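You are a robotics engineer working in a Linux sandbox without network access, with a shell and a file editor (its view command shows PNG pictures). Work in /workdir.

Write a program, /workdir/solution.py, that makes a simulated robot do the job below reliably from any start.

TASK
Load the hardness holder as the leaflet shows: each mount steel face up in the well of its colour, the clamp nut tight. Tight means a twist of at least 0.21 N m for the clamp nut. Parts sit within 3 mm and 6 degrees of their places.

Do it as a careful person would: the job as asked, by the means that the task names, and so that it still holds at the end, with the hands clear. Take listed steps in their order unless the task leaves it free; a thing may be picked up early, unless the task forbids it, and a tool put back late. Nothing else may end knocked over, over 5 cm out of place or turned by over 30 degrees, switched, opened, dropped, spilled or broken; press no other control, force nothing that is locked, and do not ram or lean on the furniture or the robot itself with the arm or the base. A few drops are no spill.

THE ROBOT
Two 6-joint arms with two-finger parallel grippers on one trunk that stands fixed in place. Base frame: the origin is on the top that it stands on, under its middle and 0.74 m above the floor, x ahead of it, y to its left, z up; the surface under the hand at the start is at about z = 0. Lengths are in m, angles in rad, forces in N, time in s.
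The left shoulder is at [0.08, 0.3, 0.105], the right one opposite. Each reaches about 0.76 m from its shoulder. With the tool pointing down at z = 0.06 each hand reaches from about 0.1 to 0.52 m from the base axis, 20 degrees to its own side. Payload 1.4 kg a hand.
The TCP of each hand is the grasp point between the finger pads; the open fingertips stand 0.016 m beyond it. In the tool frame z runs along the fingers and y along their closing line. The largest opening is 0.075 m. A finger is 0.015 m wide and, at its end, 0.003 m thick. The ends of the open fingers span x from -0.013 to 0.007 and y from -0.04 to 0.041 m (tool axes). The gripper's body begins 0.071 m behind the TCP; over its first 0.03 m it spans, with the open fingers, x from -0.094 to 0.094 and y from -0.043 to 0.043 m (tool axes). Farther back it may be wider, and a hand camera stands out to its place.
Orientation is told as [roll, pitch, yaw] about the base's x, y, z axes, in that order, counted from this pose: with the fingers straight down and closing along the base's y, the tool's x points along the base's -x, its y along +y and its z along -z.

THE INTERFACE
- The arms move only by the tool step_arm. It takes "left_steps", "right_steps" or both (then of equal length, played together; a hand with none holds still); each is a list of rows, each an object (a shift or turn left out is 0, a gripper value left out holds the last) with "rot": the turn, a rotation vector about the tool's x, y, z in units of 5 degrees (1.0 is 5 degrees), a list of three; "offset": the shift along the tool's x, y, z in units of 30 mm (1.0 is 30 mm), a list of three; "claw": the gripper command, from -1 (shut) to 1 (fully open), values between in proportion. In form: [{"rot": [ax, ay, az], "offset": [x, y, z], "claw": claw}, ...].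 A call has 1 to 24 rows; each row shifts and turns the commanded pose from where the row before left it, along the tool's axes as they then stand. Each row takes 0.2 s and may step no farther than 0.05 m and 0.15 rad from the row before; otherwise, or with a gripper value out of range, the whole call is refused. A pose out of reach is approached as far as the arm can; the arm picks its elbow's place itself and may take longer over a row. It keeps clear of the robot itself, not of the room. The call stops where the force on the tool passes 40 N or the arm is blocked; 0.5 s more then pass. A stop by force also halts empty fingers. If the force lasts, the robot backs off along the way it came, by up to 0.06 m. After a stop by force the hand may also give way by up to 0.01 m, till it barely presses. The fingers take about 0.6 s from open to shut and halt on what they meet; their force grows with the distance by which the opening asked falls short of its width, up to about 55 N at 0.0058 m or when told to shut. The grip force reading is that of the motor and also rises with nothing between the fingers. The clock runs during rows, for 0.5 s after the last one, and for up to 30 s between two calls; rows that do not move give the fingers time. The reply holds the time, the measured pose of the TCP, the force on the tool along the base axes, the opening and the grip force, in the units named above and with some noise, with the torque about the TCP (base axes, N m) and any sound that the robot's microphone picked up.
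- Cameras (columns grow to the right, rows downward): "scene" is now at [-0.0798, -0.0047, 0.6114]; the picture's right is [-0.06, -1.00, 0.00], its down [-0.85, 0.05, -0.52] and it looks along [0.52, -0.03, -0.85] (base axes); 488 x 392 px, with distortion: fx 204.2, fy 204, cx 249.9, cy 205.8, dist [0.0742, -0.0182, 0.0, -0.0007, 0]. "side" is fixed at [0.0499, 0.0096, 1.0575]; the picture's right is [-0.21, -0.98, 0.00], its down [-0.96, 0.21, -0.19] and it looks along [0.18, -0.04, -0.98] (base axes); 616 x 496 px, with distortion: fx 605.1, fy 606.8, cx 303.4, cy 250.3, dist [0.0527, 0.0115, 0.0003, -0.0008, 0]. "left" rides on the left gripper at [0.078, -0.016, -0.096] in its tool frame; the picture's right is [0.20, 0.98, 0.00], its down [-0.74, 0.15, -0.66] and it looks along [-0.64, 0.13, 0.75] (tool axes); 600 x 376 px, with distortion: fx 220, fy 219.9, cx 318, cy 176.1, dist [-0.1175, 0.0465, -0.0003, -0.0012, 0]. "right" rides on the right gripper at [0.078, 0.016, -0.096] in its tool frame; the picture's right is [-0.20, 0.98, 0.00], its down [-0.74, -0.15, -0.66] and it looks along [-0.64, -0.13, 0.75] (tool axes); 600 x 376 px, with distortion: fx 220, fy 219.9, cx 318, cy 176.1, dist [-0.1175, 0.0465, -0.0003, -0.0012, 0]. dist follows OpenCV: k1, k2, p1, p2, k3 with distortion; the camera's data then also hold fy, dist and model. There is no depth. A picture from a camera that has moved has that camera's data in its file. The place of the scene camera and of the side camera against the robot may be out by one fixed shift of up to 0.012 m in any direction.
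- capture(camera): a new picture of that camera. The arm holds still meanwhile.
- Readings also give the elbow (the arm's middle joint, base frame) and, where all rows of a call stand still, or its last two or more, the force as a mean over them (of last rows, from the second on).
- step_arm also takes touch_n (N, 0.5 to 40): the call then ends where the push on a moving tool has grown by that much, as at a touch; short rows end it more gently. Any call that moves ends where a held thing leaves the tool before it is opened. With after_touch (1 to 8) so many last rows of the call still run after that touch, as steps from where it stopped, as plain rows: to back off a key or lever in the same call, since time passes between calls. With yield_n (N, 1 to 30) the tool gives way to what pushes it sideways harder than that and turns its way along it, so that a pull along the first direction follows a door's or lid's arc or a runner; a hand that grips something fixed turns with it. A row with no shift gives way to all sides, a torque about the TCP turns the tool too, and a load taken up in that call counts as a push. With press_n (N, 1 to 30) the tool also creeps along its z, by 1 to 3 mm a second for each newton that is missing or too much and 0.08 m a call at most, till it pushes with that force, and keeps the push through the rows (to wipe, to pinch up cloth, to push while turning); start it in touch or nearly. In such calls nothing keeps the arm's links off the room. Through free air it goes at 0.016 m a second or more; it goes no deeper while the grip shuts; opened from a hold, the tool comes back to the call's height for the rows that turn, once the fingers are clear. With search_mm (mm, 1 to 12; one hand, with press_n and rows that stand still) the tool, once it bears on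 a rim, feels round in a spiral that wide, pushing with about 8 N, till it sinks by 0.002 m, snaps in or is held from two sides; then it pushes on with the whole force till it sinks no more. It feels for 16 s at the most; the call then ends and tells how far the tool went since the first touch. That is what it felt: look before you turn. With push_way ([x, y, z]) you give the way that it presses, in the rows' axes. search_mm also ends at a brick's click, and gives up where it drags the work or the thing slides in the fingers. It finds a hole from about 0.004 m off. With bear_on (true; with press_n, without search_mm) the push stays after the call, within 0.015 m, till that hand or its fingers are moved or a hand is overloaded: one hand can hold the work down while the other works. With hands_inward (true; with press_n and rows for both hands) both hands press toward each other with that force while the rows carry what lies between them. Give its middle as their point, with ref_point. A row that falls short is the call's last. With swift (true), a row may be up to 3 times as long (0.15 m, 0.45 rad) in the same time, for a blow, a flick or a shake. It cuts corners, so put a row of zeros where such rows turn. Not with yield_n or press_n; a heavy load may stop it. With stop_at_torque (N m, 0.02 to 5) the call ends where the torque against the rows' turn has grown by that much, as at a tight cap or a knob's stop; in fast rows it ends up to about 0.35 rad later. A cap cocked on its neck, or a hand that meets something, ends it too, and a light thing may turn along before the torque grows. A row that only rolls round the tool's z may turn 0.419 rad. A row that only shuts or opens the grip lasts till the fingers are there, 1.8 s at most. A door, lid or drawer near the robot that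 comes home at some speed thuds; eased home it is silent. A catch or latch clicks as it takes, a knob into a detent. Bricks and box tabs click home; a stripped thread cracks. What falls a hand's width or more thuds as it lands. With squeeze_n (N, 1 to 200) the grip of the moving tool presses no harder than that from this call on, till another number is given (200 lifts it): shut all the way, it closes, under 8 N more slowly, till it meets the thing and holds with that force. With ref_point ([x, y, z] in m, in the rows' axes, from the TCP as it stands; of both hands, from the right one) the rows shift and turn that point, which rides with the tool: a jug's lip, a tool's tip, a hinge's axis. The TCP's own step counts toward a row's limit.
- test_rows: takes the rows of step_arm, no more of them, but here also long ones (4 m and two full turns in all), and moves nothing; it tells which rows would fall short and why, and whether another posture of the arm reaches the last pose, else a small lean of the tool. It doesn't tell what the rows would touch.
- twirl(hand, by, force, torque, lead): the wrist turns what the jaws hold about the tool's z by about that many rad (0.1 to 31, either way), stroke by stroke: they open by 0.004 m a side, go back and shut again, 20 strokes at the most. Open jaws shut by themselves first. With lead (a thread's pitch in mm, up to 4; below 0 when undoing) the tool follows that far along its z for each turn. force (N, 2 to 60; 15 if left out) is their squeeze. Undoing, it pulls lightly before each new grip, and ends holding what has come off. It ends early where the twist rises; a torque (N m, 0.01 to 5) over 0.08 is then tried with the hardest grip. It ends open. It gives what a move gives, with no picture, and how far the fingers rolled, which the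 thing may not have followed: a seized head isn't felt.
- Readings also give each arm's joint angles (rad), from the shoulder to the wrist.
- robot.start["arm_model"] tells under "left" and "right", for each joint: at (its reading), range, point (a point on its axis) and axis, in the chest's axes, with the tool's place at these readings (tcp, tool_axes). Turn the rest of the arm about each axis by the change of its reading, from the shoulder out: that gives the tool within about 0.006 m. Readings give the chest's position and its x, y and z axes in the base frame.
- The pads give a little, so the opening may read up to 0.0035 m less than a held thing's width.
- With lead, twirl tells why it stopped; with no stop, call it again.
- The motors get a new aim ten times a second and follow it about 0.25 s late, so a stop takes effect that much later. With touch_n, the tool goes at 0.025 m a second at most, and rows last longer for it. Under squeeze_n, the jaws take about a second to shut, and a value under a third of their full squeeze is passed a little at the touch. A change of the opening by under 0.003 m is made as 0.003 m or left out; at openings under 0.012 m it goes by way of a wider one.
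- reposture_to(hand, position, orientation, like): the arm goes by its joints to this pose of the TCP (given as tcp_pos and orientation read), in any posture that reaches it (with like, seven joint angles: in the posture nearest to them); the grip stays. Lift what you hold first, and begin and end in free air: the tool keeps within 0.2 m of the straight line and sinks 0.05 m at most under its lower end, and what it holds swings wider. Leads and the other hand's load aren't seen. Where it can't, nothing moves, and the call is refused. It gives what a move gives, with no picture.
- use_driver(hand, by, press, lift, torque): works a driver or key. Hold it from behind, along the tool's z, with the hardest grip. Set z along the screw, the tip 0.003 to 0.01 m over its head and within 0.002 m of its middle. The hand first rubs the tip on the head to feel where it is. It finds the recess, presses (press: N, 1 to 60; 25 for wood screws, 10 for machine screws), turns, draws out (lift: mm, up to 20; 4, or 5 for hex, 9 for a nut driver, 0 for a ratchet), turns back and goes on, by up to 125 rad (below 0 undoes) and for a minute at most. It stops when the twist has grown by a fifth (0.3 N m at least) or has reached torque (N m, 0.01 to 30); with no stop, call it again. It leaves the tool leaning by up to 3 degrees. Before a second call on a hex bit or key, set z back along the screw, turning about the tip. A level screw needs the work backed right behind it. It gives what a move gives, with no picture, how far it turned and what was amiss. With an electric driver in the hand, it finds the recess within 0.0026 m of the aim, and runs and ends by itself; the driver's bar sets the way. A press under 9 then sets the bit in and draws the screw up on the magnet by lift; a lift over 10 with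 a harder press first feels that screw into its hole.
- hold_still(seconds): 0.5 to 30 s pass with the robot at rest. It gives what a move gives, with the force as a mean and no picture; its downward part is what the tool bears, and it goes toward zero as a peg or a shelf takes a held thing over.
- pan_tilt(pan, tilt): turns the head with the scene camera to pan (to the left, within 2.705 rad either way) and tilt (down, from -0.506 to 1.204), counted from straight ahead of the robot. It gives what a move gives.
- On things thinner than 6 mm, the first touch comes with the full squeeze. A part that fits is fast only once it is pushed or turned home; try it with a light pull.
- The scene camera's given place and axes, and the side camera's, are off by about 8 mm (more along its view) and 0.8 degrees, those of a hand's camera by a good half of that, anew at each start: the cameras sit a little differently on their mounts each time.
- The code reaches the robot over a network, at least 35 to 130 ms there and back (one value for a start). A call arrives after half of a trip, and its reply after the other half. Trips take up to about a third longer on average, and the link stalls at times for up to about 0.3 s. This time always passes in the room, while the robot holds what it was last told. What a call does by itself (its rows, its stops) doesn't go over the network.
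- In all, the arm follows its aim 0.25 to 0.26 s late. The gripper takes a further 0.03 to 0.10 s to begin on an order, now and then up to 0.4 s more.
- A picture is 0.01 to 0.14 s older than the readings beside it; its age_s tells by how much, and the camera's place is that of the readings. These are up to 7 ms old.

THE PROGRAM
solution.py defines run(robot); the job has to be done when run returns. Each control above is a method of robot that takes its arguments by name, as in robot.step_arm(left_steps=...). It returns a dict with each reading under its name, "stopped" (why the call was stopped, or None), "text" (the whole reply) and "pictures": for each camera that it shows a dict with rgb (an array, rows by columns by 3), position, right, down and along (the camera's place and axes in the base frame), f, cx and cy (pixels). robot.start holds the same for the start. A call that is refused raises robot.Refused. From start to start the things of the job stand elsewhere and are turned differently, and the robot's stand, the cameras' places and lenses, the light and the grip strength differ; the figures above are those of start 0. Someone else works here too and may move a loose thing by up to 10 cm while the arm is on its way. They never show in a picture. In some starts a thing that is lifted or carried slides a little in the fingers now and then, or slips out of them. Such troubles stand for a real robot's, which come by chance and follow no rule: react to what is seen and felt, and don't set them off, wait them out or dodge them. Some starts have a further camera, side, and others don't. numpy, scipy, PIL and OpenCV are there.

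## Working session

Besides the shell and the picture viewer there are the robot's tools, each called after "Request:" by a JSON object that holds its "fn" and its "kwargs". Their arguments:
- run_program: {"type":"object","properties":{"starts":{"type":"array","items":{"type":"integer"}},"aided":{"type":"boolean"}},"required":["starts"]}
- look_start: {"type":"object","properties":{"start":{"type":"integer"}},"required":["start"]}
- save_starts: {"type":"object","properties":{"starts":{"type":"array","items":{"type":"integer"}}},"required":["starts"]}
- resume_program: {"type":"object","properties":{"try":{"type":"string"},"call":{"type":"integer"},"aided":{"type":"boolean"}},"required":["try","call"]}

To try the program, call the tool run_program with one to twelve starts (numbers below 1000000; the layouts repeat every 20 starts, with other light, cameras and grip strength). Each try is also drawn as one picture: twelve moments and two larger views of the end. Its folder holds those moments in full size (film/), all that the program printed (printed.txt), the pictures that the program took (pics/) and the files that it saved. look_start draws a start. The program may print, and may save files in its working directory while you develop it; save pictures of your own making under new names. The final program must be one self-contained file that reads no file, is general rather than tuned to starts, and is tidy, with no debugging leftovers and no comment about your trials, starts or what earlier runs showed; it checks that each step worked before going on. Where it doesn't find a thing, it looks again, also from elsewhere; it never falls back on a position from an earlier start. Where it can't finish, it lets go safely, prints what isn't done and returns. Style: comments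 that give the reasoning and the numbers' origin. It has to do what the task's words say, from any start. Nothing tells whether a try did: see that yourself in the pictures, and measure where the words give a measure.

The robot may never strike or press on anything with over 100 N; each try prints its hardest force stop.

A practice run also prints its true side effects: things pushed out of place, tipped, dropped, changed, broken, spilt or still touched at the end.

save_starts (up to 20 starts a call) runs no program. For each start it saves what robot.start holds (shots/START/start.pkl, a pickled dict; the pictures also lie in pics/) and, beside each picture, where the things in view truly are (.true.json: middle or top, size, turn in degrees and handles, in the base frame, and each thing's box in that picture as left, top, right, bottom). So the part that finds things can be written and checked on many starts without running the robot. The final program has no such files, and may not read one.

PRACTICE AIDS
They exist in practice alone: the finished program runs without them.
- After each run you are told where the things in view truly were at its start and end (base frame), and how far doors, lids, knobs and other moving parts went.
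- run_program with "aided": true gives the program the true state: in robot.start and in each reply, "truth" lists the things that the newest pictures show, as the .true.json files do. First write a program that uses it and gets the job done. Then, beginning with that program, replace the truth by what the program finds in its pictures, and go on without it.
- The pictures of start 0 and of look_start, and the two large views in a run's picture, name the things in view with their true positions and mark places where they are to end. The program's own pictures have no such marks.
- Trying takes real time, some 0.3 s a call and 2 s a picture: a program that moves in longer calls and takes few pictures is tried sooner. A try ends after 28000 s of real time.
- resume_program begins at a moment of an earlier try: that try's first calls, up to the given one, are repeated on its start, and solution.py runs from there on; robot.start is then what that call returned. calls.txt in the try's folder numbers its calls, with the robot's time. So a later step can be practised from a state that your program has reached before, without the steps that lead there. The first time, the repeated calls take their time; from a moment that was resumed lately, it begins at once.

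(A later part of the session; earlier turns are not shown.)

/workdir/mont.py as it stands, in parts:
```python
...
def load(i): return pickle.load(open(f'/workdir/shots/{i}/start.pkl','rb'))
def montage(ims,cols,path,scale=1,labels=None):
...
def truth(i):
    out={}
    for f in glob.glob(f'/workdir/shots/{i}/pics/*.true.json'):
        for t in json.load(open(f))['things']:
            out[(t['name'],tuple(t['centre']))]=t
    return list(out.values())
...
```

```bash
cd /workdir && cat geo7.py geo9.py e3.py; cat shots/0/pics/*scene*.true.json | head -c 5000; ls shots/0 shots/0/pics
```

```text
from geo6 import *
from scipy.optimize import least_squares
from mont import load
def torque(h,q):
    p,R,P,A=fk(h,q,True)
    W=P[4];coms=[(1,(P[1]+P[2])/2,1.3),(2,(P[2]+P[3])/2,1.0),(3,(P[3]+P[4])/2,.4),(4,W+R@[0,0,.02],.35),(5,W+R@[0.005,0,.07],.6)]
    return np.array([sum(A[j]@np.cross(c-P[j],[0,0,-9.81*m]) for l,c,m in coms if l>=j) for j in range(6)])
QH=np.array([0,.44,1.31-np.pi/2,1.39-np.pi/2,0,0])
def pred(h,x,q,tq):
    p,R=fk(h,q+x[:6]+x[15:21]*tq)
    w=fk(h,QH)[0]-fk(h,QH+x[:6])[0]+x[12:15]
    return R@M[h][0]@rod(x[6:9]),p+R@(M[h][1]+x[9:12])+w
SIG=np.r_[[.04]*6,[.006]*3,[.003]*3,[.005]*3,1e-6,.005,.005,.02,.02,1e-6]
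def solve(h,d,sig=SIG,x=None):
    Ls=[np.linalg.cholesky(np.linalg.inv(np.linalg.inv(e['info'])*.3+np.diag([.002]*3+[.0005]*3)**2)).T for e in d]
    def raw(x):
        r=[]
        for e in d:
            Rc,tc=pred(h,x,e['q'],e['tq']);r.append(np.r_[Rot.from_matrix(e['Rc'].T@Rc).as_rotvec(),tc-e['tc']])
        return np.array(r)
    def res(z):
        r=np.array([L@a for L,a in zip(Ls,raw(z*sig))]);n=np.sum(r*r,1)[:,None]
        return np.r_[(r/(1+n/30)**.35).ravel(),z]
    s=least_squares(res,np.zeros(21) if x is None else x/sig);return s.x*sig,raw(s.x*sig),s
if __name__=='__main__':
  D=pickle.load(open('v/geo6.pkl','rb'));np.set_printoptions(precision=1);D2={}
  for (s,h),d in D.items():
    for e in d:e['tq']=torque(h,e['q'])
    x,r,_=solve(h,[e for e in d if e['ql']>.72])
    L,H=loadrun(f'runs/005_{s}/log.pkl');tr=L[0][1]['truth'];d=[]
    for e in L:
        if e[0]!='cap' or e[1]!=h:continue
        v=View(e[2]['pictures'][h]);m=gmask(h);m[130:,250:400]=1
        R=v.R@M[h][0].T;q=ik(h,v.t-R@M[h][1],R);tq=torque(h,q);v.R,v.t=pred(h,x,q,tq)
        P,T,C=scene(H,tr,v.t)
        def shape(x):
            R,t=campose(v,x);return (P-t)@R,T@R,C
        y,f=fit(v,shape,np.zeros(6),[.05]*3+[.02]*3,(5,4,3,2,2),m)
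        Rc,tc=campose(v,y);d.append(dict(q=q,tq=tq,Rc=Rc,tc=tc,info=f['H']/np.outer(*[[.05]*3+[.02]*3]*2),ql=f['good'].sum()/f['ok'].sum(),r=e[3],v=v,H=H))
    D2[(s,h)]=d
    for name,sig in(('rigid',np.r_[SIG[:15],[1e-6]*6]),('comp',SIG)):
        y,r,so=solve(h,d,sig,x*(sig>1e-5))
        md=np.median(np.abs(r),0)*1.48
        print(s,h[0],name,'cost %.0f'%so.cost,np.degrees(md[:3]).round(2).tolist(),md[3:]*1e3,'|',y[:6]*1e3,y[6:9]*1e3,y[9:12]*1e3,y[12:15]*1e3,y[16:20]*1e3)
    for e in d:e['x']=y
  pickle.dump(D2,open('v/geo7.pkl','wb'))
from geo1 import *
out=pickle.load(open('v/geo2.pkl','rb'))
g=np.array([.054,.0216,.0162,.0303,.03,.066,.0065]);P0,T0,C0,G=holder(g)
VS=[]
for o in out:
    v=View(o[3][2]['pictures'][o[1]]);P=P0+o[2]
    def shape(x):
        R,t=campose(v,x);return (P-t)@R,T0@R,C0
    x,f=fit(v,shape,o[4],[.2]*3+[.05]*3,(3,2,2),gmask(o[1]))
    v.R,v.t=campose(v,x);v.t=v.t-o[2];v.m=gmask(o[1]);v.s=o[0];v.H=o[2];v.hand=o[1];VS.append(v)
def multi(VS,shape,x,sig,reaches=(5,4,3,2,2,2)):
    x=np.array(x,float);x0=x.copy();sig=np.array(sig,float)
    for reach in reaches:
        Js=[];rs=[];ws=[]
        for v in VS:
            S=shape(x,v)
            if S is None: continue
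            P,T,C=S;P=(P-v.t)@v.R;uv,n=v.normals(P,T@v.R);ok=v.inside(uv)&(P[:,2]>.02)&(P[:,2]<.35)
            ok&=v.m[np.clip(uv[:,1],0,v.h-1).astype(int),np.clip(uv[:,0],0,v.w-1).astype(int)]==0
            if not ok.any():continue
            d,g=edges(v,uv,n,C,reach);f=lambda x:(v.pix((shape(x,v)[0]-v.t)@v.R)*n).sum(1)
            f0=f(x);Js.append(np.stack([(f(x+1e-3*e)-f0)*1e3 for e in np.diag(sig)],1)[ok]);rs.append(d[ok]);ws.append((g*g/(g*g+100)*(g>3))[ok])
        J=np.vstack(Js);r0=np.concatenate(rs);w0=np.concatenate(ws);z=np.zeros(len(x))
        for sc in(.6,.4,.25,.25,.25):
            r=r0-J@z;w=w0/(1+(r/sc/reach)**2)**2;z+=np.linalg.solve(J.T@(J*w[:,None])+np.eye(len(x)),J.T@(w*r)-z-(x-x0)/sig)
        x=x+z*sig
    return x,np.mean(np.abs(r)<.7),len(r)
def wc(pt,c): return pt[0],pt[1],np.tile(np.array(c,float),(len(pt[0]),1))
def arc(c,r,v,far,n=14,w=1.35):
    a=np.arctan2(*(np.array(c)-v.t)[1::-1])+(0 if far else np.pi)+np.linspace(-w,w,n);u=np.c_[np.cos(a),np.sin(a),0*a]
    return np.array(c)+r*u,np.c_[-u[:,1],u[:,0],0*a]
def sides(c,r,z0,z1,v,n=8):
    d=(v.t-[*c,0])[:2];a=np.arctan2(d[1],d[0]);b=np.arccos(min(.99,r/np.linalg.norm(d)));o=[]
    for s in(1,-1):
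        p=np.array(c)+r*np.array([np.cos(a+s*b),np.sin(a+s*b)]);o.append(line([*p,z0],[*p,z1],n) if s>0 else line([*p,z1],[*p,z0],n))
    return np.vstack([o[0][0],o[1][0]]),np.vstack([o[0][1],o[1][1]])
def cat(*a): return [np.vstack(k) for k in zip(*a)]
if __name__=='__main__':
  np.set_printoptions(precision=2);pr=lambda n,r:print(n,r[0]*1e3,'%.2f'%r[1],r[2])
  pr('far edge',multi(VS,lambda x,v:wc(line([x[0],-.3,x[1]],[x[0],.3,x[1]],60),[1,0,-1]),[.16,.012],[.005,.005]))
  pr('near edge top',multi(VS,lambda x,v:wc(line([x[0],.3,x[1]],[x[0],-.3,x[1]],60),[1,0,-1]) if v.t[0]>-.085 else None,[-.09,.012],[.005,.005]))
  pr('stud top',multi(VS,lambda x,v:wc(arc([0,0,x[0]],x[1],v,1),[0,0,0]),[.081,.0045],[.005,.002]))
  pr('stud thread',multi(VS,lambda x,v:wc(sides([0,0],x[0],.066,.078,v),[0,0,0]),[.005],[.002]))
  pr('stud shank',multi(VS,lambda x,v:wc(sides([0,0],x[0],.035,.055,v),[0,0,0]),[.005],[.002]))
  for s in(4,11,12):
    V=[v for v in VS if v.s==s];L,H=loadrun(f'runs/004_start{s}/log.pkl')
    for t in L[0][1]['truth']:
        c=np.array(t['centre'])-H
        if t['name']=='polished mount' and np.hypot(*c[:2])<.21 and t['tilt']==0:
            r=multi(V,lambda x,v:cat(wc(arc(x[:3],x[3],v,1),[0,0,0]),wc(sides(x[:2],x[3],x[2]-.018,x[2]-.002,v,4),[0,0,0]),wc(arc([x[0],x[1],x[2]-x[4]],x[3],v,0),[0,0,0])),[*c[:2],c[2]+.013,.015,.02],[.005]*5);print(c*1e3,end=' ');pr('mount',r)
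        if t['name']=='window cover':
            pr('cover rim',multi(V,lambda x,v:wc(arc(x[:3],x[3],v,1,30),[-1,-1,-1]),[*c[:2],.018,.078],[.005]*4));print(c*1e3)
  for y in(.14,.20):
    pr('bush',multi(VS,lambda x,v:wc(arc(x[:3],x[3],v,1),[-1,-1,-1]),[.085,y,.024,.011],[.005]*4,(8,6,5,4,3,2,2)))
def run(robot):
    t0=time.time();print('T0',t0)
    rng=np.random.default_rng(int(robot.start['left_tcp_pos'][2]*1e4))
    H=np.array([t['centre'] for t in robot.start['truth'] if t['name']=='holder base'][0]);H[2]=0
    LOG.append(('start',robot.start))
    for h in('right','left'):
        A=Arm(robot,h)
        A.go(A.p+[-.03,-.03*SIDE[h],.04],[0,-5,0])
        k=0
        while k<20:
            p=np.array([H[0]+rng.uniform(-.12,.12),H[1]+SIDE[h]*rng.uniform(-.03,.28),rng.uniform(.125,.15)])
            az=np.arctan2(p[1]-.3*SIDE[h],p[0]-.06)
            yaw=az+rng.uniform(-1.6,1.6);pit=rng.uniform(-.3,.35);roll=rng.uniform(-.1,.1)
            R=rz(yaw)@ry(pit)@rx(roll)@R0
            with np.errstate(all='ignore'): q=ik(h,p,R)
            if not ok(q,0.12) or q[2]<-1.0 or np.hypot(p[0]-.06,p[1]-.3*SIDE[h])<.17: continue
            cam=p+R@[.078,0,-.096]
            if np.hypot(cam[0]-.06,cam[1]-.3*SIDE[h])<.13 or (H-cam)[:2]@[np.cos(yaw),np.sin(yaw)]<-0.0: continue
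            claw=[1,1,0.2,-.2,-.68,-1][k%6]
            A.mv(q,'big',claw=claw);A.cap();k+=1
            if k%5==1:
                A.mv(q,'fix');A.mv(q,'fix2')
                for d in([0,0,-.02],[.002,0,-.02],[.002,-.002,-.025],[.001,-.002,-.028]):
                    A.mv(ik(h,p+d,R),'small')
                A.cap();A.mv(q,'up')
        A.go([.35,.3*SIDE[h],.16],[0,-5,0])
    pickle.dump(LOG,open('log.pkl','wb'));print('T1',time.time())
{"time_s": 0.0, "things": [{"name": "polished mount", "centre": [0.421, -0.131, 0.02], "size": [0.03, 0.03, 0.02], "yaw": 106.0, "tilt": 0, "foot_top_z": [0.01, 0.03], "box": [272, 169, 281, 178]}, {"name": "polished mount", "centre": [0.219, -0.259, 0.02], "size": [0.03, 0.03, 0.02], "yaw": 145.0, "tilt": 0, "foot_top_z": [0.01, 0.03], "box": [318, 214, 329, 224]}, {"name": "polished mount", "centre": [0.157, -0.147, 0.01], "size": [0.03, 0.03, 0.02], "yaw": -159.0, "tilt": 0, "foot_top_z": [0.0, 0.02], "box": [286, 234, 297, 245]}, {"name": "polished mount", "centre": [0.202, -0.32, 0.02], "size": [0.03, 0.03, 0.02], "yaw": 124.0, "tilt": 0, "foot_top_z": [0.01, 0.03], "box": [338, 217, 350, 228]}, {"name": "polished mount", "centre": [0.286, 0.025, 0.02], "size": [0.03, 0.03, 0.02], "yaw": 101.0, "tilt": 0, "foot_top_z": [0.01, 0.03], "box": [231, 201, 240, 211]}, {"name": "polished mount", "centre": [0.197, 0.249, 0.01], "size": [0.03, 0.03, 0.02], "yaw": 99.0, "tilt": 0, "foot_top_z": [0.0, 0.02], "box": [159, 230, 171, 241]}, {"name": "guide pin", "centre": [0.321, 0.213, 0.027], "size": [0.012, 0.012, 0.034], "yaw": 22.0, "tilt": 0, "foot_top_z": [0.01, 0.044], "box": [177, 195, 183, 203]}, {"name": "guide pin", "centre": [0.178, -0.067, 0.017], "size": [0.012, 0.012, 0.034], "yaw": -10.0, "tilt": 0, "foot_top_z": [0.0, 0.034],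 "box": [264, 230, 268, 238]}, {"name": "window cover", "centre": [0.355, -0.305, 0.02], "size": [0.156, 0.156, 0.02], "yaw": -90.0, "tilt": 0, "foot_top_z": [0.01, 0.03], "box": [304, 169, 349, 205]}, {"name": "clamp washer", "centre": [0.23, 0.165, 0.02], "size": [0.028, 0.028, 0.004], "yaw": -90.0, "tilt": 0, "foot_top_z": [0.018, 0.022], "box": [187, 219, 197, 228]}, {"name": "clamp nut", "centre": [0.333, 0.169, 0.018], "size": [0.033, 0.033, 0.016], "yaw": -64.0, "tilt": 0, "foot_top_z": [0.01, 0.026], "box": [188, 192, 199, 202]}, {"name": "blue t-shirt", "centre": [0.312, 0.372, 0.043], "corners": [[0.461, 0.308, 0.008], [0.413, 0.456, 0.002], [0.236, 0.437, 0.058], [0.241, 0.282, 0.003]], "top_z": 0.142, "own_corners": [[0.32, 0.278, 0.003], [0.294, 0.382, 0.002], [0.442, 0.292, 0.012], [0.253, 0.303, 0.001]], "lies_open": 0.12, "neck": [0.344, 0.482, 0.005], "box": [104, 172, 166, 233]}, {"name": "grey kit board", "centre": [0.315, -0.1, 0.011], "size": [0.66, 0.25, 0.021], "yaw": -90.0, "tilt": 0, "foot_top_z": [0.0, 0.021], "box": [171, 167, 367, 239]}, {"name": "holder base", "centre": [0.28, -0.1, 0.045], "size": [0.17, 0.16, 0.069], "yaw": -90.0, "tilt": 0, "foot_top_z": [0.01, 0.079], "box": [246, 184, 302, 229]}, {"name": "hardness holder leaflet", "centre": [0.571, -0.051, 0.133], "size": [0.42, 0.193, 0.265], "yaw": -90.0, "tilt": 0, "foot_top_z": [0.0, 0.265], "box": [185, 71, 317, 169]}, {"name": "yellow duster", "centre": [0.267, -0.589, 0.018], "corners": [[0.345, -0.631, 0.001], [0.304, -0.517, 0.001], [0.168, -0.607, 0.029], [0.216, -0.668, 0.005]], "top_z": 0.05, "own_corners": [[0.304, -0.517, 0.001], [0.345, -0.631, 0.001], [0.293, -0.664, 0.016], [0.185, -0.599, 0.001]], "lies_open": 0.23, "box": [402, 183, 451, 227]}]}shots/0:
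pics
start.pkl

shots/0/pics:
000_left.json
000_left.png
000_left.true.json
000_right.json
000_right.png
000_right.true.json
000_scene.json
000_scene.png
000_scene.true.json
000_side.json
000_side.png
000_side.true.json
```

View /workdir/start0/pics/000_side.png

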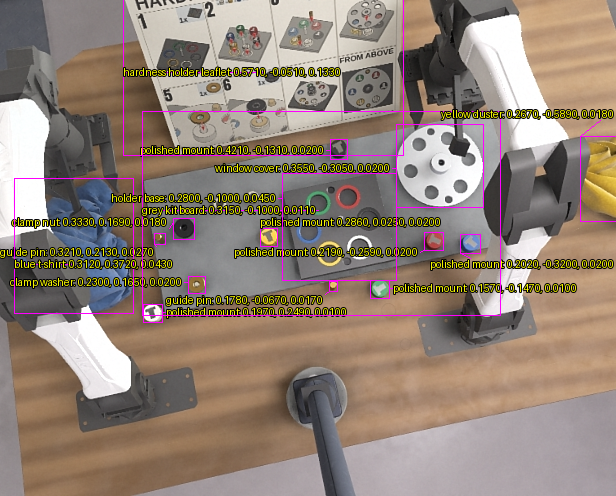

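```bash
cd /workdir && python3 -c "
from mont import *
import pickle
ims=[];
for s in (4,2,16):
    L=pickle.load(open(f'runs/005_start{s}/log.pkl','rb'))
    c=[e for e in L if e[0]=='cap']
    for k in (2,9,30): ims.append(c[k][2]['pictures'][c[k][1]]['rgb'])
montage(ims,3,'v/a.png')
for i in range(20):
    T=truth(i);H=[t for t in T if t['name']=='holder base'][0]['centre']
    print(i,H[:2],'side' in load(i)['pictures'],' '.join(f\"{t['name'].split()[-1][0]}({t['centre'][0]:.3f},{t['centre'][1]:.3f},{t['centre'][2]*1e3:.0f}{',t%d'%t['tilt'] if t['tilt'] else ''})\" for t in T if t['name'] in('polished mount','guide pin','window cover','clamp nut')))
"
```

```text
0 [0.28, -0.1] True m(0.421,-0.131,20) m(0.219,-0.259,20) m(0.157,-0.147,10) m(0.202,-0.320,20) m(0.286,0.025,20) m(0.197,0.249,10) p(0.321,0.213,27) p(0.178,-0.067,17) c(0.355,-0.305,20) n(0.333,0.169,18)
1 [0.28, -0.1] True m(0.420,0.120,20) m(0.406,-0.109,20) m(0.303,0.126,20) m(0.150,-0.326,10) m(0.156,-0.061,10) m(0.229,0.103,20) p(0.198,0.216,27) p(0.168,0.226,17) c(0.314,-0.395,20) n(0.364,0.178,18)
2 [0.28, -0.1] True m(0.401,-0.037,20) m(0.235,-0.229,20) m(0.162,0.213,15,t90) m(0.246,-0.379,20) m(0.408,-0.177,20) m(0.214,0.053,20) p(0.231,0.114,27) p(0.306,0.243,17) c(0.355,-0.305,20) n(0.421,0.125,18)
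3 [0.28, -0.1] True m(0.404,0.165,20) m(0.230,-0.245,20) m(0.402,-0.021,20) m(0.202,-0.369,20) m(0.294,0.255,15,t90) m(0.287,0.178,20) p(0.244,0.013,27) p(0.289,0.023,27) c(0.355,-0.305,20) n(0.344,0.175,18)
4 [0.28, 0.0] True m(0.382,0.266,20) m(0.202,-0.274,20) m(0.394,0.125,20) m(0.155,-0.235,10) m(0.299,0.121,20) m(0.143,0.286,10) p(0.404,-0.088,27) p(0.405,0.216,27) c(0.355,-0.205,20) n(0.280,0.286,18)
5 [0.28, -0.1] True m(0.282,0.224,20) m(0.174,-0.377,10) m(0.231,0.113,20) m(0.404,-0.109,20) m(0.178,0.220,15,t26) m(0.359,0.242,15,t27) p(0.233,0.204,27) p(0.283,0.054,27) c(0.355,-0.305,20) n(0.329,0.040,18)
6 [0.28, -0.1] True m(0.321,0.076,20) m(0.208,-0.231,20) m(0.174,0.192,15,t22) m(0.156,-0.330,10) m(0.283,0.244,15,t24) m(0.396,0.208,20) p(0.359,0.182,27) p(0.391,-0.172,27) c(0.355,-0.305,20) n(0.418,-0.005,18)
7 [0.28, -0.1] True m(0.367,0.191,20) m(0.213,-0.229,20) m(0.293,0.243,15,t24) m(0.193,-0.342,20) m(0.159,0.207,10) m(0.404,-0.160,20) p(0.304,0.096,27) p(0.230,0.063,27) c(0.348,-0.323,20) n(0.161,-0.021,8)
8 [0.28, -0.1] True m(0.246,0.246,14,t22) m(0.244,-0.257,20) m(0.339,0.218,20) m(0.230,-0.363,20) m(0.166,0.197,10) m(0.294,0.046,20) p(0.297,0.242,17) p(0.173,-0.110,17) c(0.355,-0.305,20) n(0.335,0.145,18)
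9 [0.28, 0.0] True m(0.412,0.130,20) m(0.206,-0.294,20) m(0.316,0.315,20) m(0.146,-0.069,10) m(0.134,0.079,10) m(0.268,0.311,20) p(0.171,0.000,17) p(0.421,0.039,27) c(0.345,-0.287,20) n(0.408,0.273,18)
10 [0.28, 0.0] True m(0.395,0.242,20) m(0.210,-0.186,20) m(0.338,0.149,20) m(0.414,-0.094,20) m(0.133,0.120,10) m(0.212,0.346,10) p(0.179,0.026,17) p(0.326,0.230,27) c(0.349,-0.222,20) n(0.201,0.146,18)
11 [0.28, 0.05] True m(0.429,0.300,20) m(0.407,0.150,20) m(0.366,0.409,15,t90) m(0.178,-0.246,15,t26) m(0.422,0.092,20) m(0.227,0.389,16,t33) p(0.416,-0.027,27) p(0.327,0.207,27) c(0.355,-0.199,20) n(0.159,0.080,8)
12 [0.23, 0.0] True m(0.360,0.083,20) m(0.160,-0.180,20) m(0.251,0.201,20) m(0.196,-0.281,20) m(0.264,0.339,16,t33) m(0.162,0.324,20) p(0.291,0.281,27) p(0.354,0.023,27) c(0.305,-0.205,20) n(0.131,0.146,13,t38)
13 [0.28, 0.0] True m(0.169,0.090,10) m(0.174,-0.265,15,t22) m(0.420,0.257,20) m(0.250,-0.118,20) m(0.415,0.159,20) m(0.202,0.327,20) p(0.295,0.173,27) p(0.342,0.311,27) c(0.351,-0.242,20) n(0.317,0.249,18)
14 [0.28, 0.0] True m(0.402,0.213,20) m(0.153,0.062,10) m(0.330,0.127,20) m(0.136,-0.242,10) m(0.399,-0.094,20) m(0.227,0.140,20) p(0.259,0.307,27) p(0.329,0.210,27) c(0.282,-0.293,20) n(0.390,0.158,18)
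15 [0.28, 0.0] True m(0.395,0.180,20) m(0.416,0.008,20) m(0.133,0.069,10) m(0.137,-0.068,10) m(0.194,0.345,10) m(0.299,0.296,20) p(0.330,0.338,17) p(0.398,0.243,27) c(0.333,-0.282,20) n(0.165,-0.012,8)
16 [0.28, -0.05] True m(0.307,0.306,15,t90) m(0.133,-0.126,10) m(0.412,0.077,20) m(0.162,-0.069,10) m(0.313,0.214,20) m(0.274,0.105,20) p(0.171,0.066,17) p(0.212,0.107,27) c(0.355,-0.255,20) n(0.414,0.162,18)
17 [0.28, 0.0] True m(0.408,0.226,20) m(0.168,-0.247,10) m(0.285,0.200,20) m(0.160,0.038,10) m(0.405,0.165,20) m(0.173,0.283,10) p(0.234,0.321,27) p(0.218,0.143,27) c(0.326,-0.283,20) n(0.368,0.321,18)
18 [0.28, -0.1] True m(0.351,0.201,20) m(0.227,-0.389,20) m(0.414,-0.047,20) m(0.244,-0.331,20) m(0.320,0.112,20) m(0.404,0.075,20) p(0.204,0.253,17) p(0.286,0.201,27) c(0.355,-0.305,20) n(0.277,0.034,18)
19 [0.28, -0.1] True m(0.379,0.180,20) m(0.155,0.004,10) m(0.295,0.193,20) m(0.207,-0.273,20) m(0.375,0.130,20) m(0.311,0.071,20) p(0.181,0.239,17) p(0.350,0.222,27) c(0.355,-0.305,20) n(0.390,0.019,18)
```

View /workdir/v/a.png

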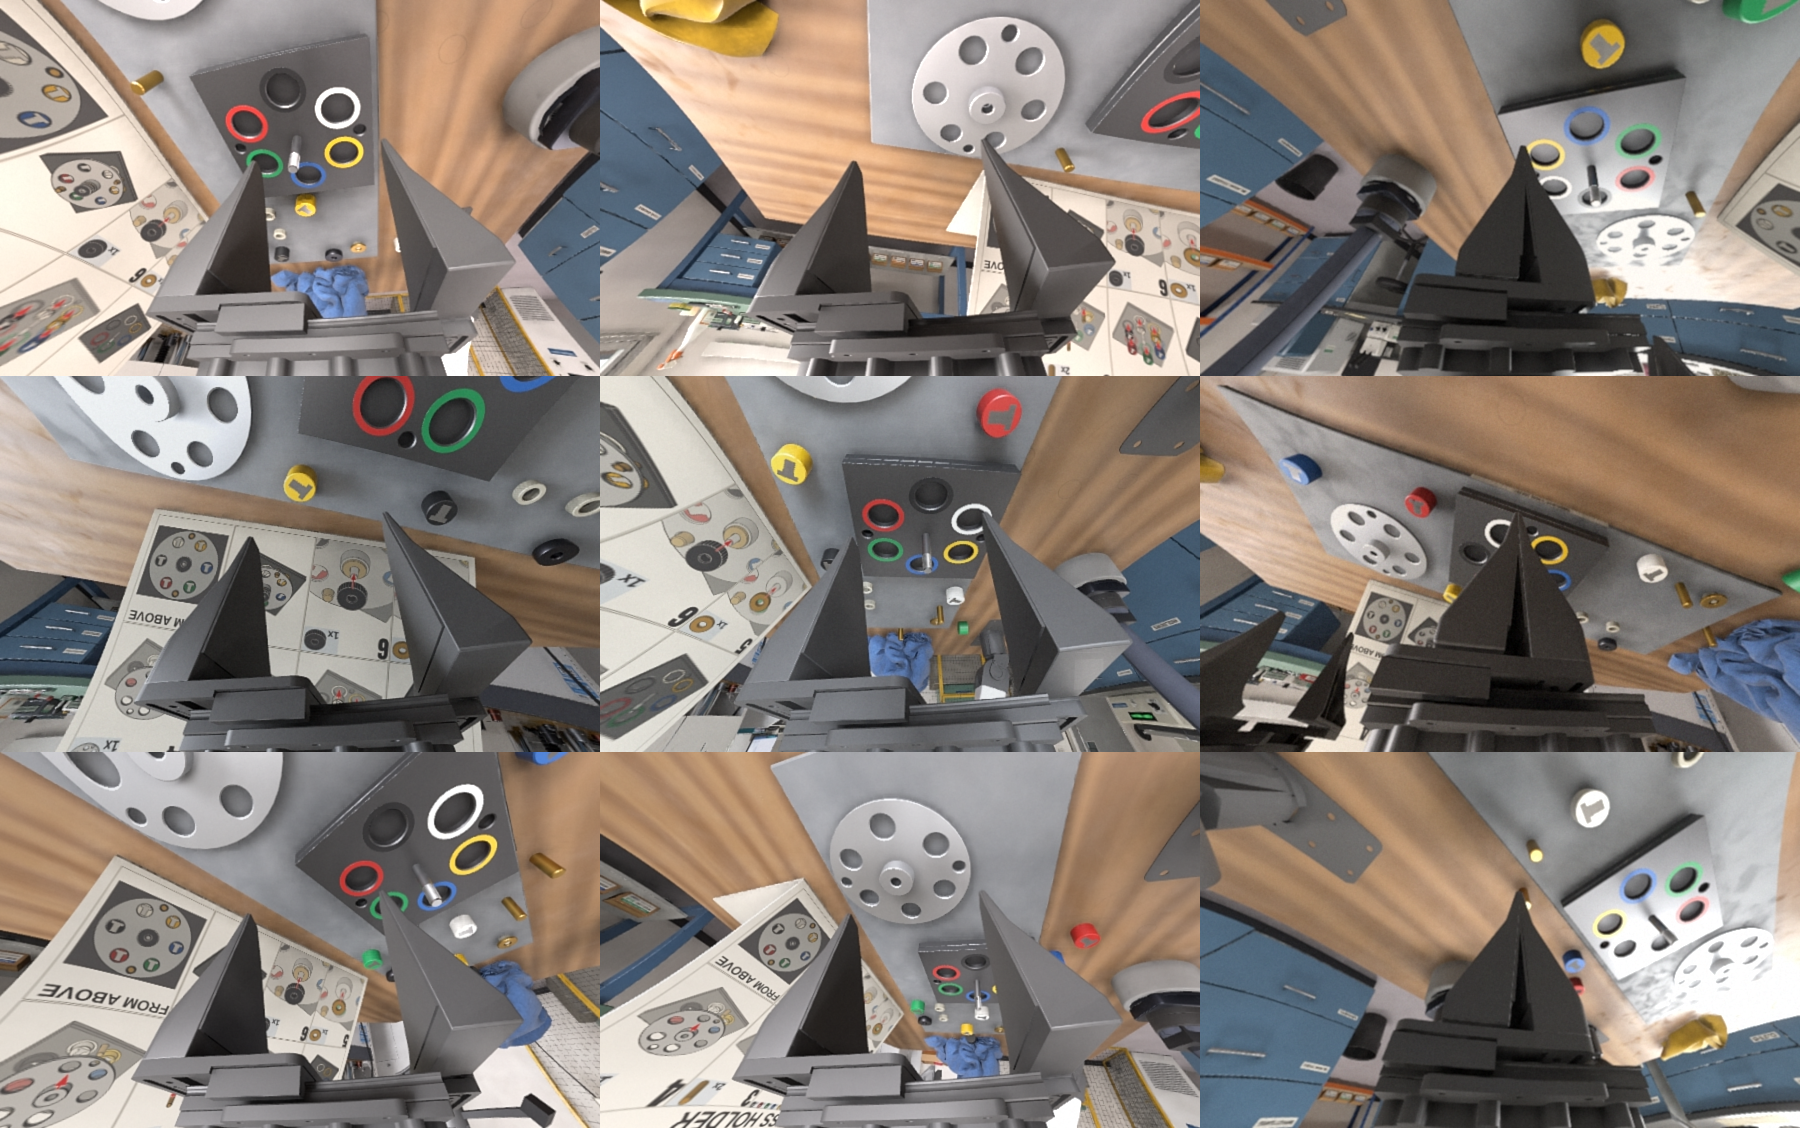

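```bash
cd /workdir && cat geo8.py | head -40; python3 -c "
from mont import *
for i in range(20):
    T=truth(i);H=np.array([t for t in T if t['name']=='holder base'][0]['centre'])
    l=[t for t in T if 'leaflet' in t['name']][0]
    s=[t for t in T if 'shirt' in t['name']];d=[t for t in T if 'duster' in t['name']]
    print(i,'leaf foot %.3f y %.3f yaw %d'%(l['centre'][0]-l['size'][1]/2-H[0],l['centre'][1]-H[1],l['yaw']),'shirt',(np.array(s[0]['centre'])-H)[:2].round(2),s[0]['top_z'],'%.3f'%(min(c[1] for c in s[0]['corners']+s[0]['own_corners'])-H[1]), 'duster',[((np.array(x['centre'])-H)[:2].round(2),x['top_z']) for x in d],[t['name'] for t in T if t['name'].split()[-1] not in('mount','pin','cover','washer','nut','t-shirt','board','base','leaflet','duster')])
"
```

```text
from geo7 import *
D=pickle.load(open('v/geo7.pkl','rb'));np.set_printoptions(precision=2)
# board geometry check: common edge offsets
HH=np.zeros((6,6));bb=np.zeros(6)
def scene2(H,t,g):
    P=[P0+H+[0,0,g[5]]];T=[T0];C=[C0]
    K=np.array([[.16+g[0],.33+g[1],0],[-.09+g[2],.33+g[1],0],[-.09+g[2],-.33+g[3],0],[.16+g[0],-.33+g[3],0]])+H
    for i in range(4):
        a,b=K[i].copy(),K[(i+1)%4].copy();out=np.cross(b-a,[0,0,1])
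        if out@(t-a)<0:a[2]=b[2]=.01+g[4]
        p,tt=line(a,b,100 if i%2 else 40);P.append(p);T.append(tt);C.append(np.tile([1,0,-1],(len(p),1)))
    return np.vstack(P),np.vstack(T),np.vstack(C)
g=np.zeros(6)
for it in range(3):
  HH=np.zeros((6,6));bb=np.zeros(6);rr=[]
  for (s,h),d in D.items():
    for e in d:
        v=e['v'];v.R,v.t=e['Rc'],e['tc'];m=gmask(h);m[130:,250:400]=1
        P,T,C=scene2(e['H'],v.t,g);dP=[scene2(e['H'],v.t,g+1e-5*k)[0]-P for k in np.eye(6)]
        def shape(x,d=0):
            R,t=campose(v,x);return (P+d-t)@R,T@R,C
        x,f=fit(v,shape,np.zeros(6),[.05]*3+[.02]*3,(4,3,2),m)
        e['Rc'],e['tc']=campose(v,x);e['info']=f['H']/np.outer(*[[.05]*3+[.02]*3]*2)
        F=lambda x,d=0:(v.pix(shape(x,d)[0])*f['n']).sum(1)
        f0=F(x);Jx=np.stack([(F(x+1e-5*k)-f0)*1e5 for k in np.eye(6)],1);Jg=np.stack([(F(x,d)-f0)*1e5 for d in dP],1)
        w=f['w'][:,None];Jg=Jg-Jx@np.linalg.solve(Jx.T@(w*Jx)+np.eye(6)*100,Jx.T@(w*Jg))
        HH+=Jg.T@(w*Jg);bb+=Jg.T@(f['w']*f['r']);rr.append(f['good'].sum()/max(1,f['ok'].sum()))
  g+=np.linalg.solve(HH+np.eye(6)*1e6,bb);print(g*1e3,np.mean(rr))
for (s,h),d in D.items():
    y,r,so=solve(h,d,SIG,d[0]['x']);md=np.median(np.abs(r),0)*1.48
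    print(s,h[0],'cost %.0f'%so.cost,np.degrees(md[:3]),md[3:]*1e3,'|',np.round(y*1e3).astype(int).tolist())
    for e,rr in zip(d,r):e['x']=y;e['res']=rr
pickle.dump(D,open('v/geo8.pkl','wb'))
0 leaf foot 0.194 y 0.049 yaw -90 shirt [0.03 0.47] 0.142 0.378 duster [(array([-0.01, -0.49]), 0.05)] []
1 leaf foot 0.204 y -0.040 yaw -89 shirt [0.03 0.47] 0.144 0.378 duster [(array([-0.01, -0.49]), 0.05)] []
2 leaf foot 0.196 y -0.044 yaw -86 shirt [0.03 0.47] 0.144 0.378 duster [(array([-0.01, -0.49]), 0.05)] []
3 leaf foot 0.202 y -0.060 yaw -92 shirt [0.03 0.47] 0.144 0.378 duster [(array([-0.01, -0.49]), 0.05)] []
4 leaf foot 0.195 y 0.034 yaw -95 shirt [0.03 0.47] 0.144 0.378 duster [(array([-0.01, -0.49]), 0.05)] []
5 leaf foot 0.194 y -0.049 yaw -92 shirt [0.03 0.47] 0.144 0.378 duster [(array([-0.01, -0.49]), 0.05)] []
6 leaf foot 0.189 y 0.044 yaw -90 shirt [0.03 0.47] 0.144 0.378 duster [(array([-0.01, -0.49]), 0.05)] []
7 leaf foot 0.205 y 0.042 yaw -92 shirt [0.03 0.47] 0.144 0.378 duster [(array([-0.01, -0.49]), 0.05)] []
8 leaf foot 0.219 y 0.050 yaw -90 shirt [0.03 0.47] 0.144 0.378 duster [(array([-0.01, -0.49]), 0.05)] []
9 leaf foot 0.209 y 0.021 yaw -93 shirt [0.03 0.47] 0.144 0.378 duster [(array([-0.01, -0.49]), 0.05)] []
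10 leaf foot 0.187 y 0.012 yaw -86 shirt [0.03 0.47] 0.144 0.378 duster [(array([-0.01, -0.49]), 0.05)] []
11 leaf foot 0.219 y -0.005 yaw -91 shirt [0.03 0.47] 0.144 0.378 duster [(array([-0.01, -0.49]), 0.05)] []
12 leaf foot 0.218 y -0.047 yaw -88 shirt [0.03 0.47] 0.144 0.378 duster [(array([-0.01, -0.49]), 0.05)] []
13 leaf foot 0.211 y 0.010 yaw -93 shirt [0.03 0.47] 0.144 0.378 duster [(array([-0.01, -0.49]), 0.05)] []
14 leaf foot 0.217 y -0.022 yaw -90 shirt [0.03 0.47] 0.144 0.378 duster [(array([-0.01, -0.49]), 0.05)] []
15 leaf foot 0.212 y -0.060 yaw -91 shirt [0.03 0.47] 0.144 0.378 duster [(array([-0.01, -0.49]), 0.05)] []
16 leaf foot 0.197 y 0.000 yaw -88 shirt [0.03 0.47] 0.144 0.378 duster [(array([-0.01, -0.49]), 0.05)] []
17 leaf foot 0.216 y -0.048 yaw -90 shirt [0.03 0.47] 0.144 0.378 duster [(array([-0.01, -0.49]), 0.05)] []
18 leaf foot 0.185 y 0.002 yaw -89 shirt [0.03 0.47] 0.144 0.378 duster [(array([-0.01, -0.49]), 0.05)] []
19 leaf foot 0.179 y -0.001 yaw -90 shirt [0.03 0.47] 0.144 0.378 duster [(array([-0.01, -0.49]), 0.05)] []
```

```bash
cd /workdir && python3 -c "
from mont import *
a=load(0)['pictures'];b=load(4)['pictures']
montage([a['side']['rgb'][0:420,0:260],a['side']['rgb'][0:420,356:616],b['side']['rgb'][0:420,0:260]],3,'v/a.png',2.2)
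montage([load(i)['pictures']['scene']['rgb'] for i in (0,3,12,11)],2,'v/b.png',1.6)
"
```

```text
(no output)
```

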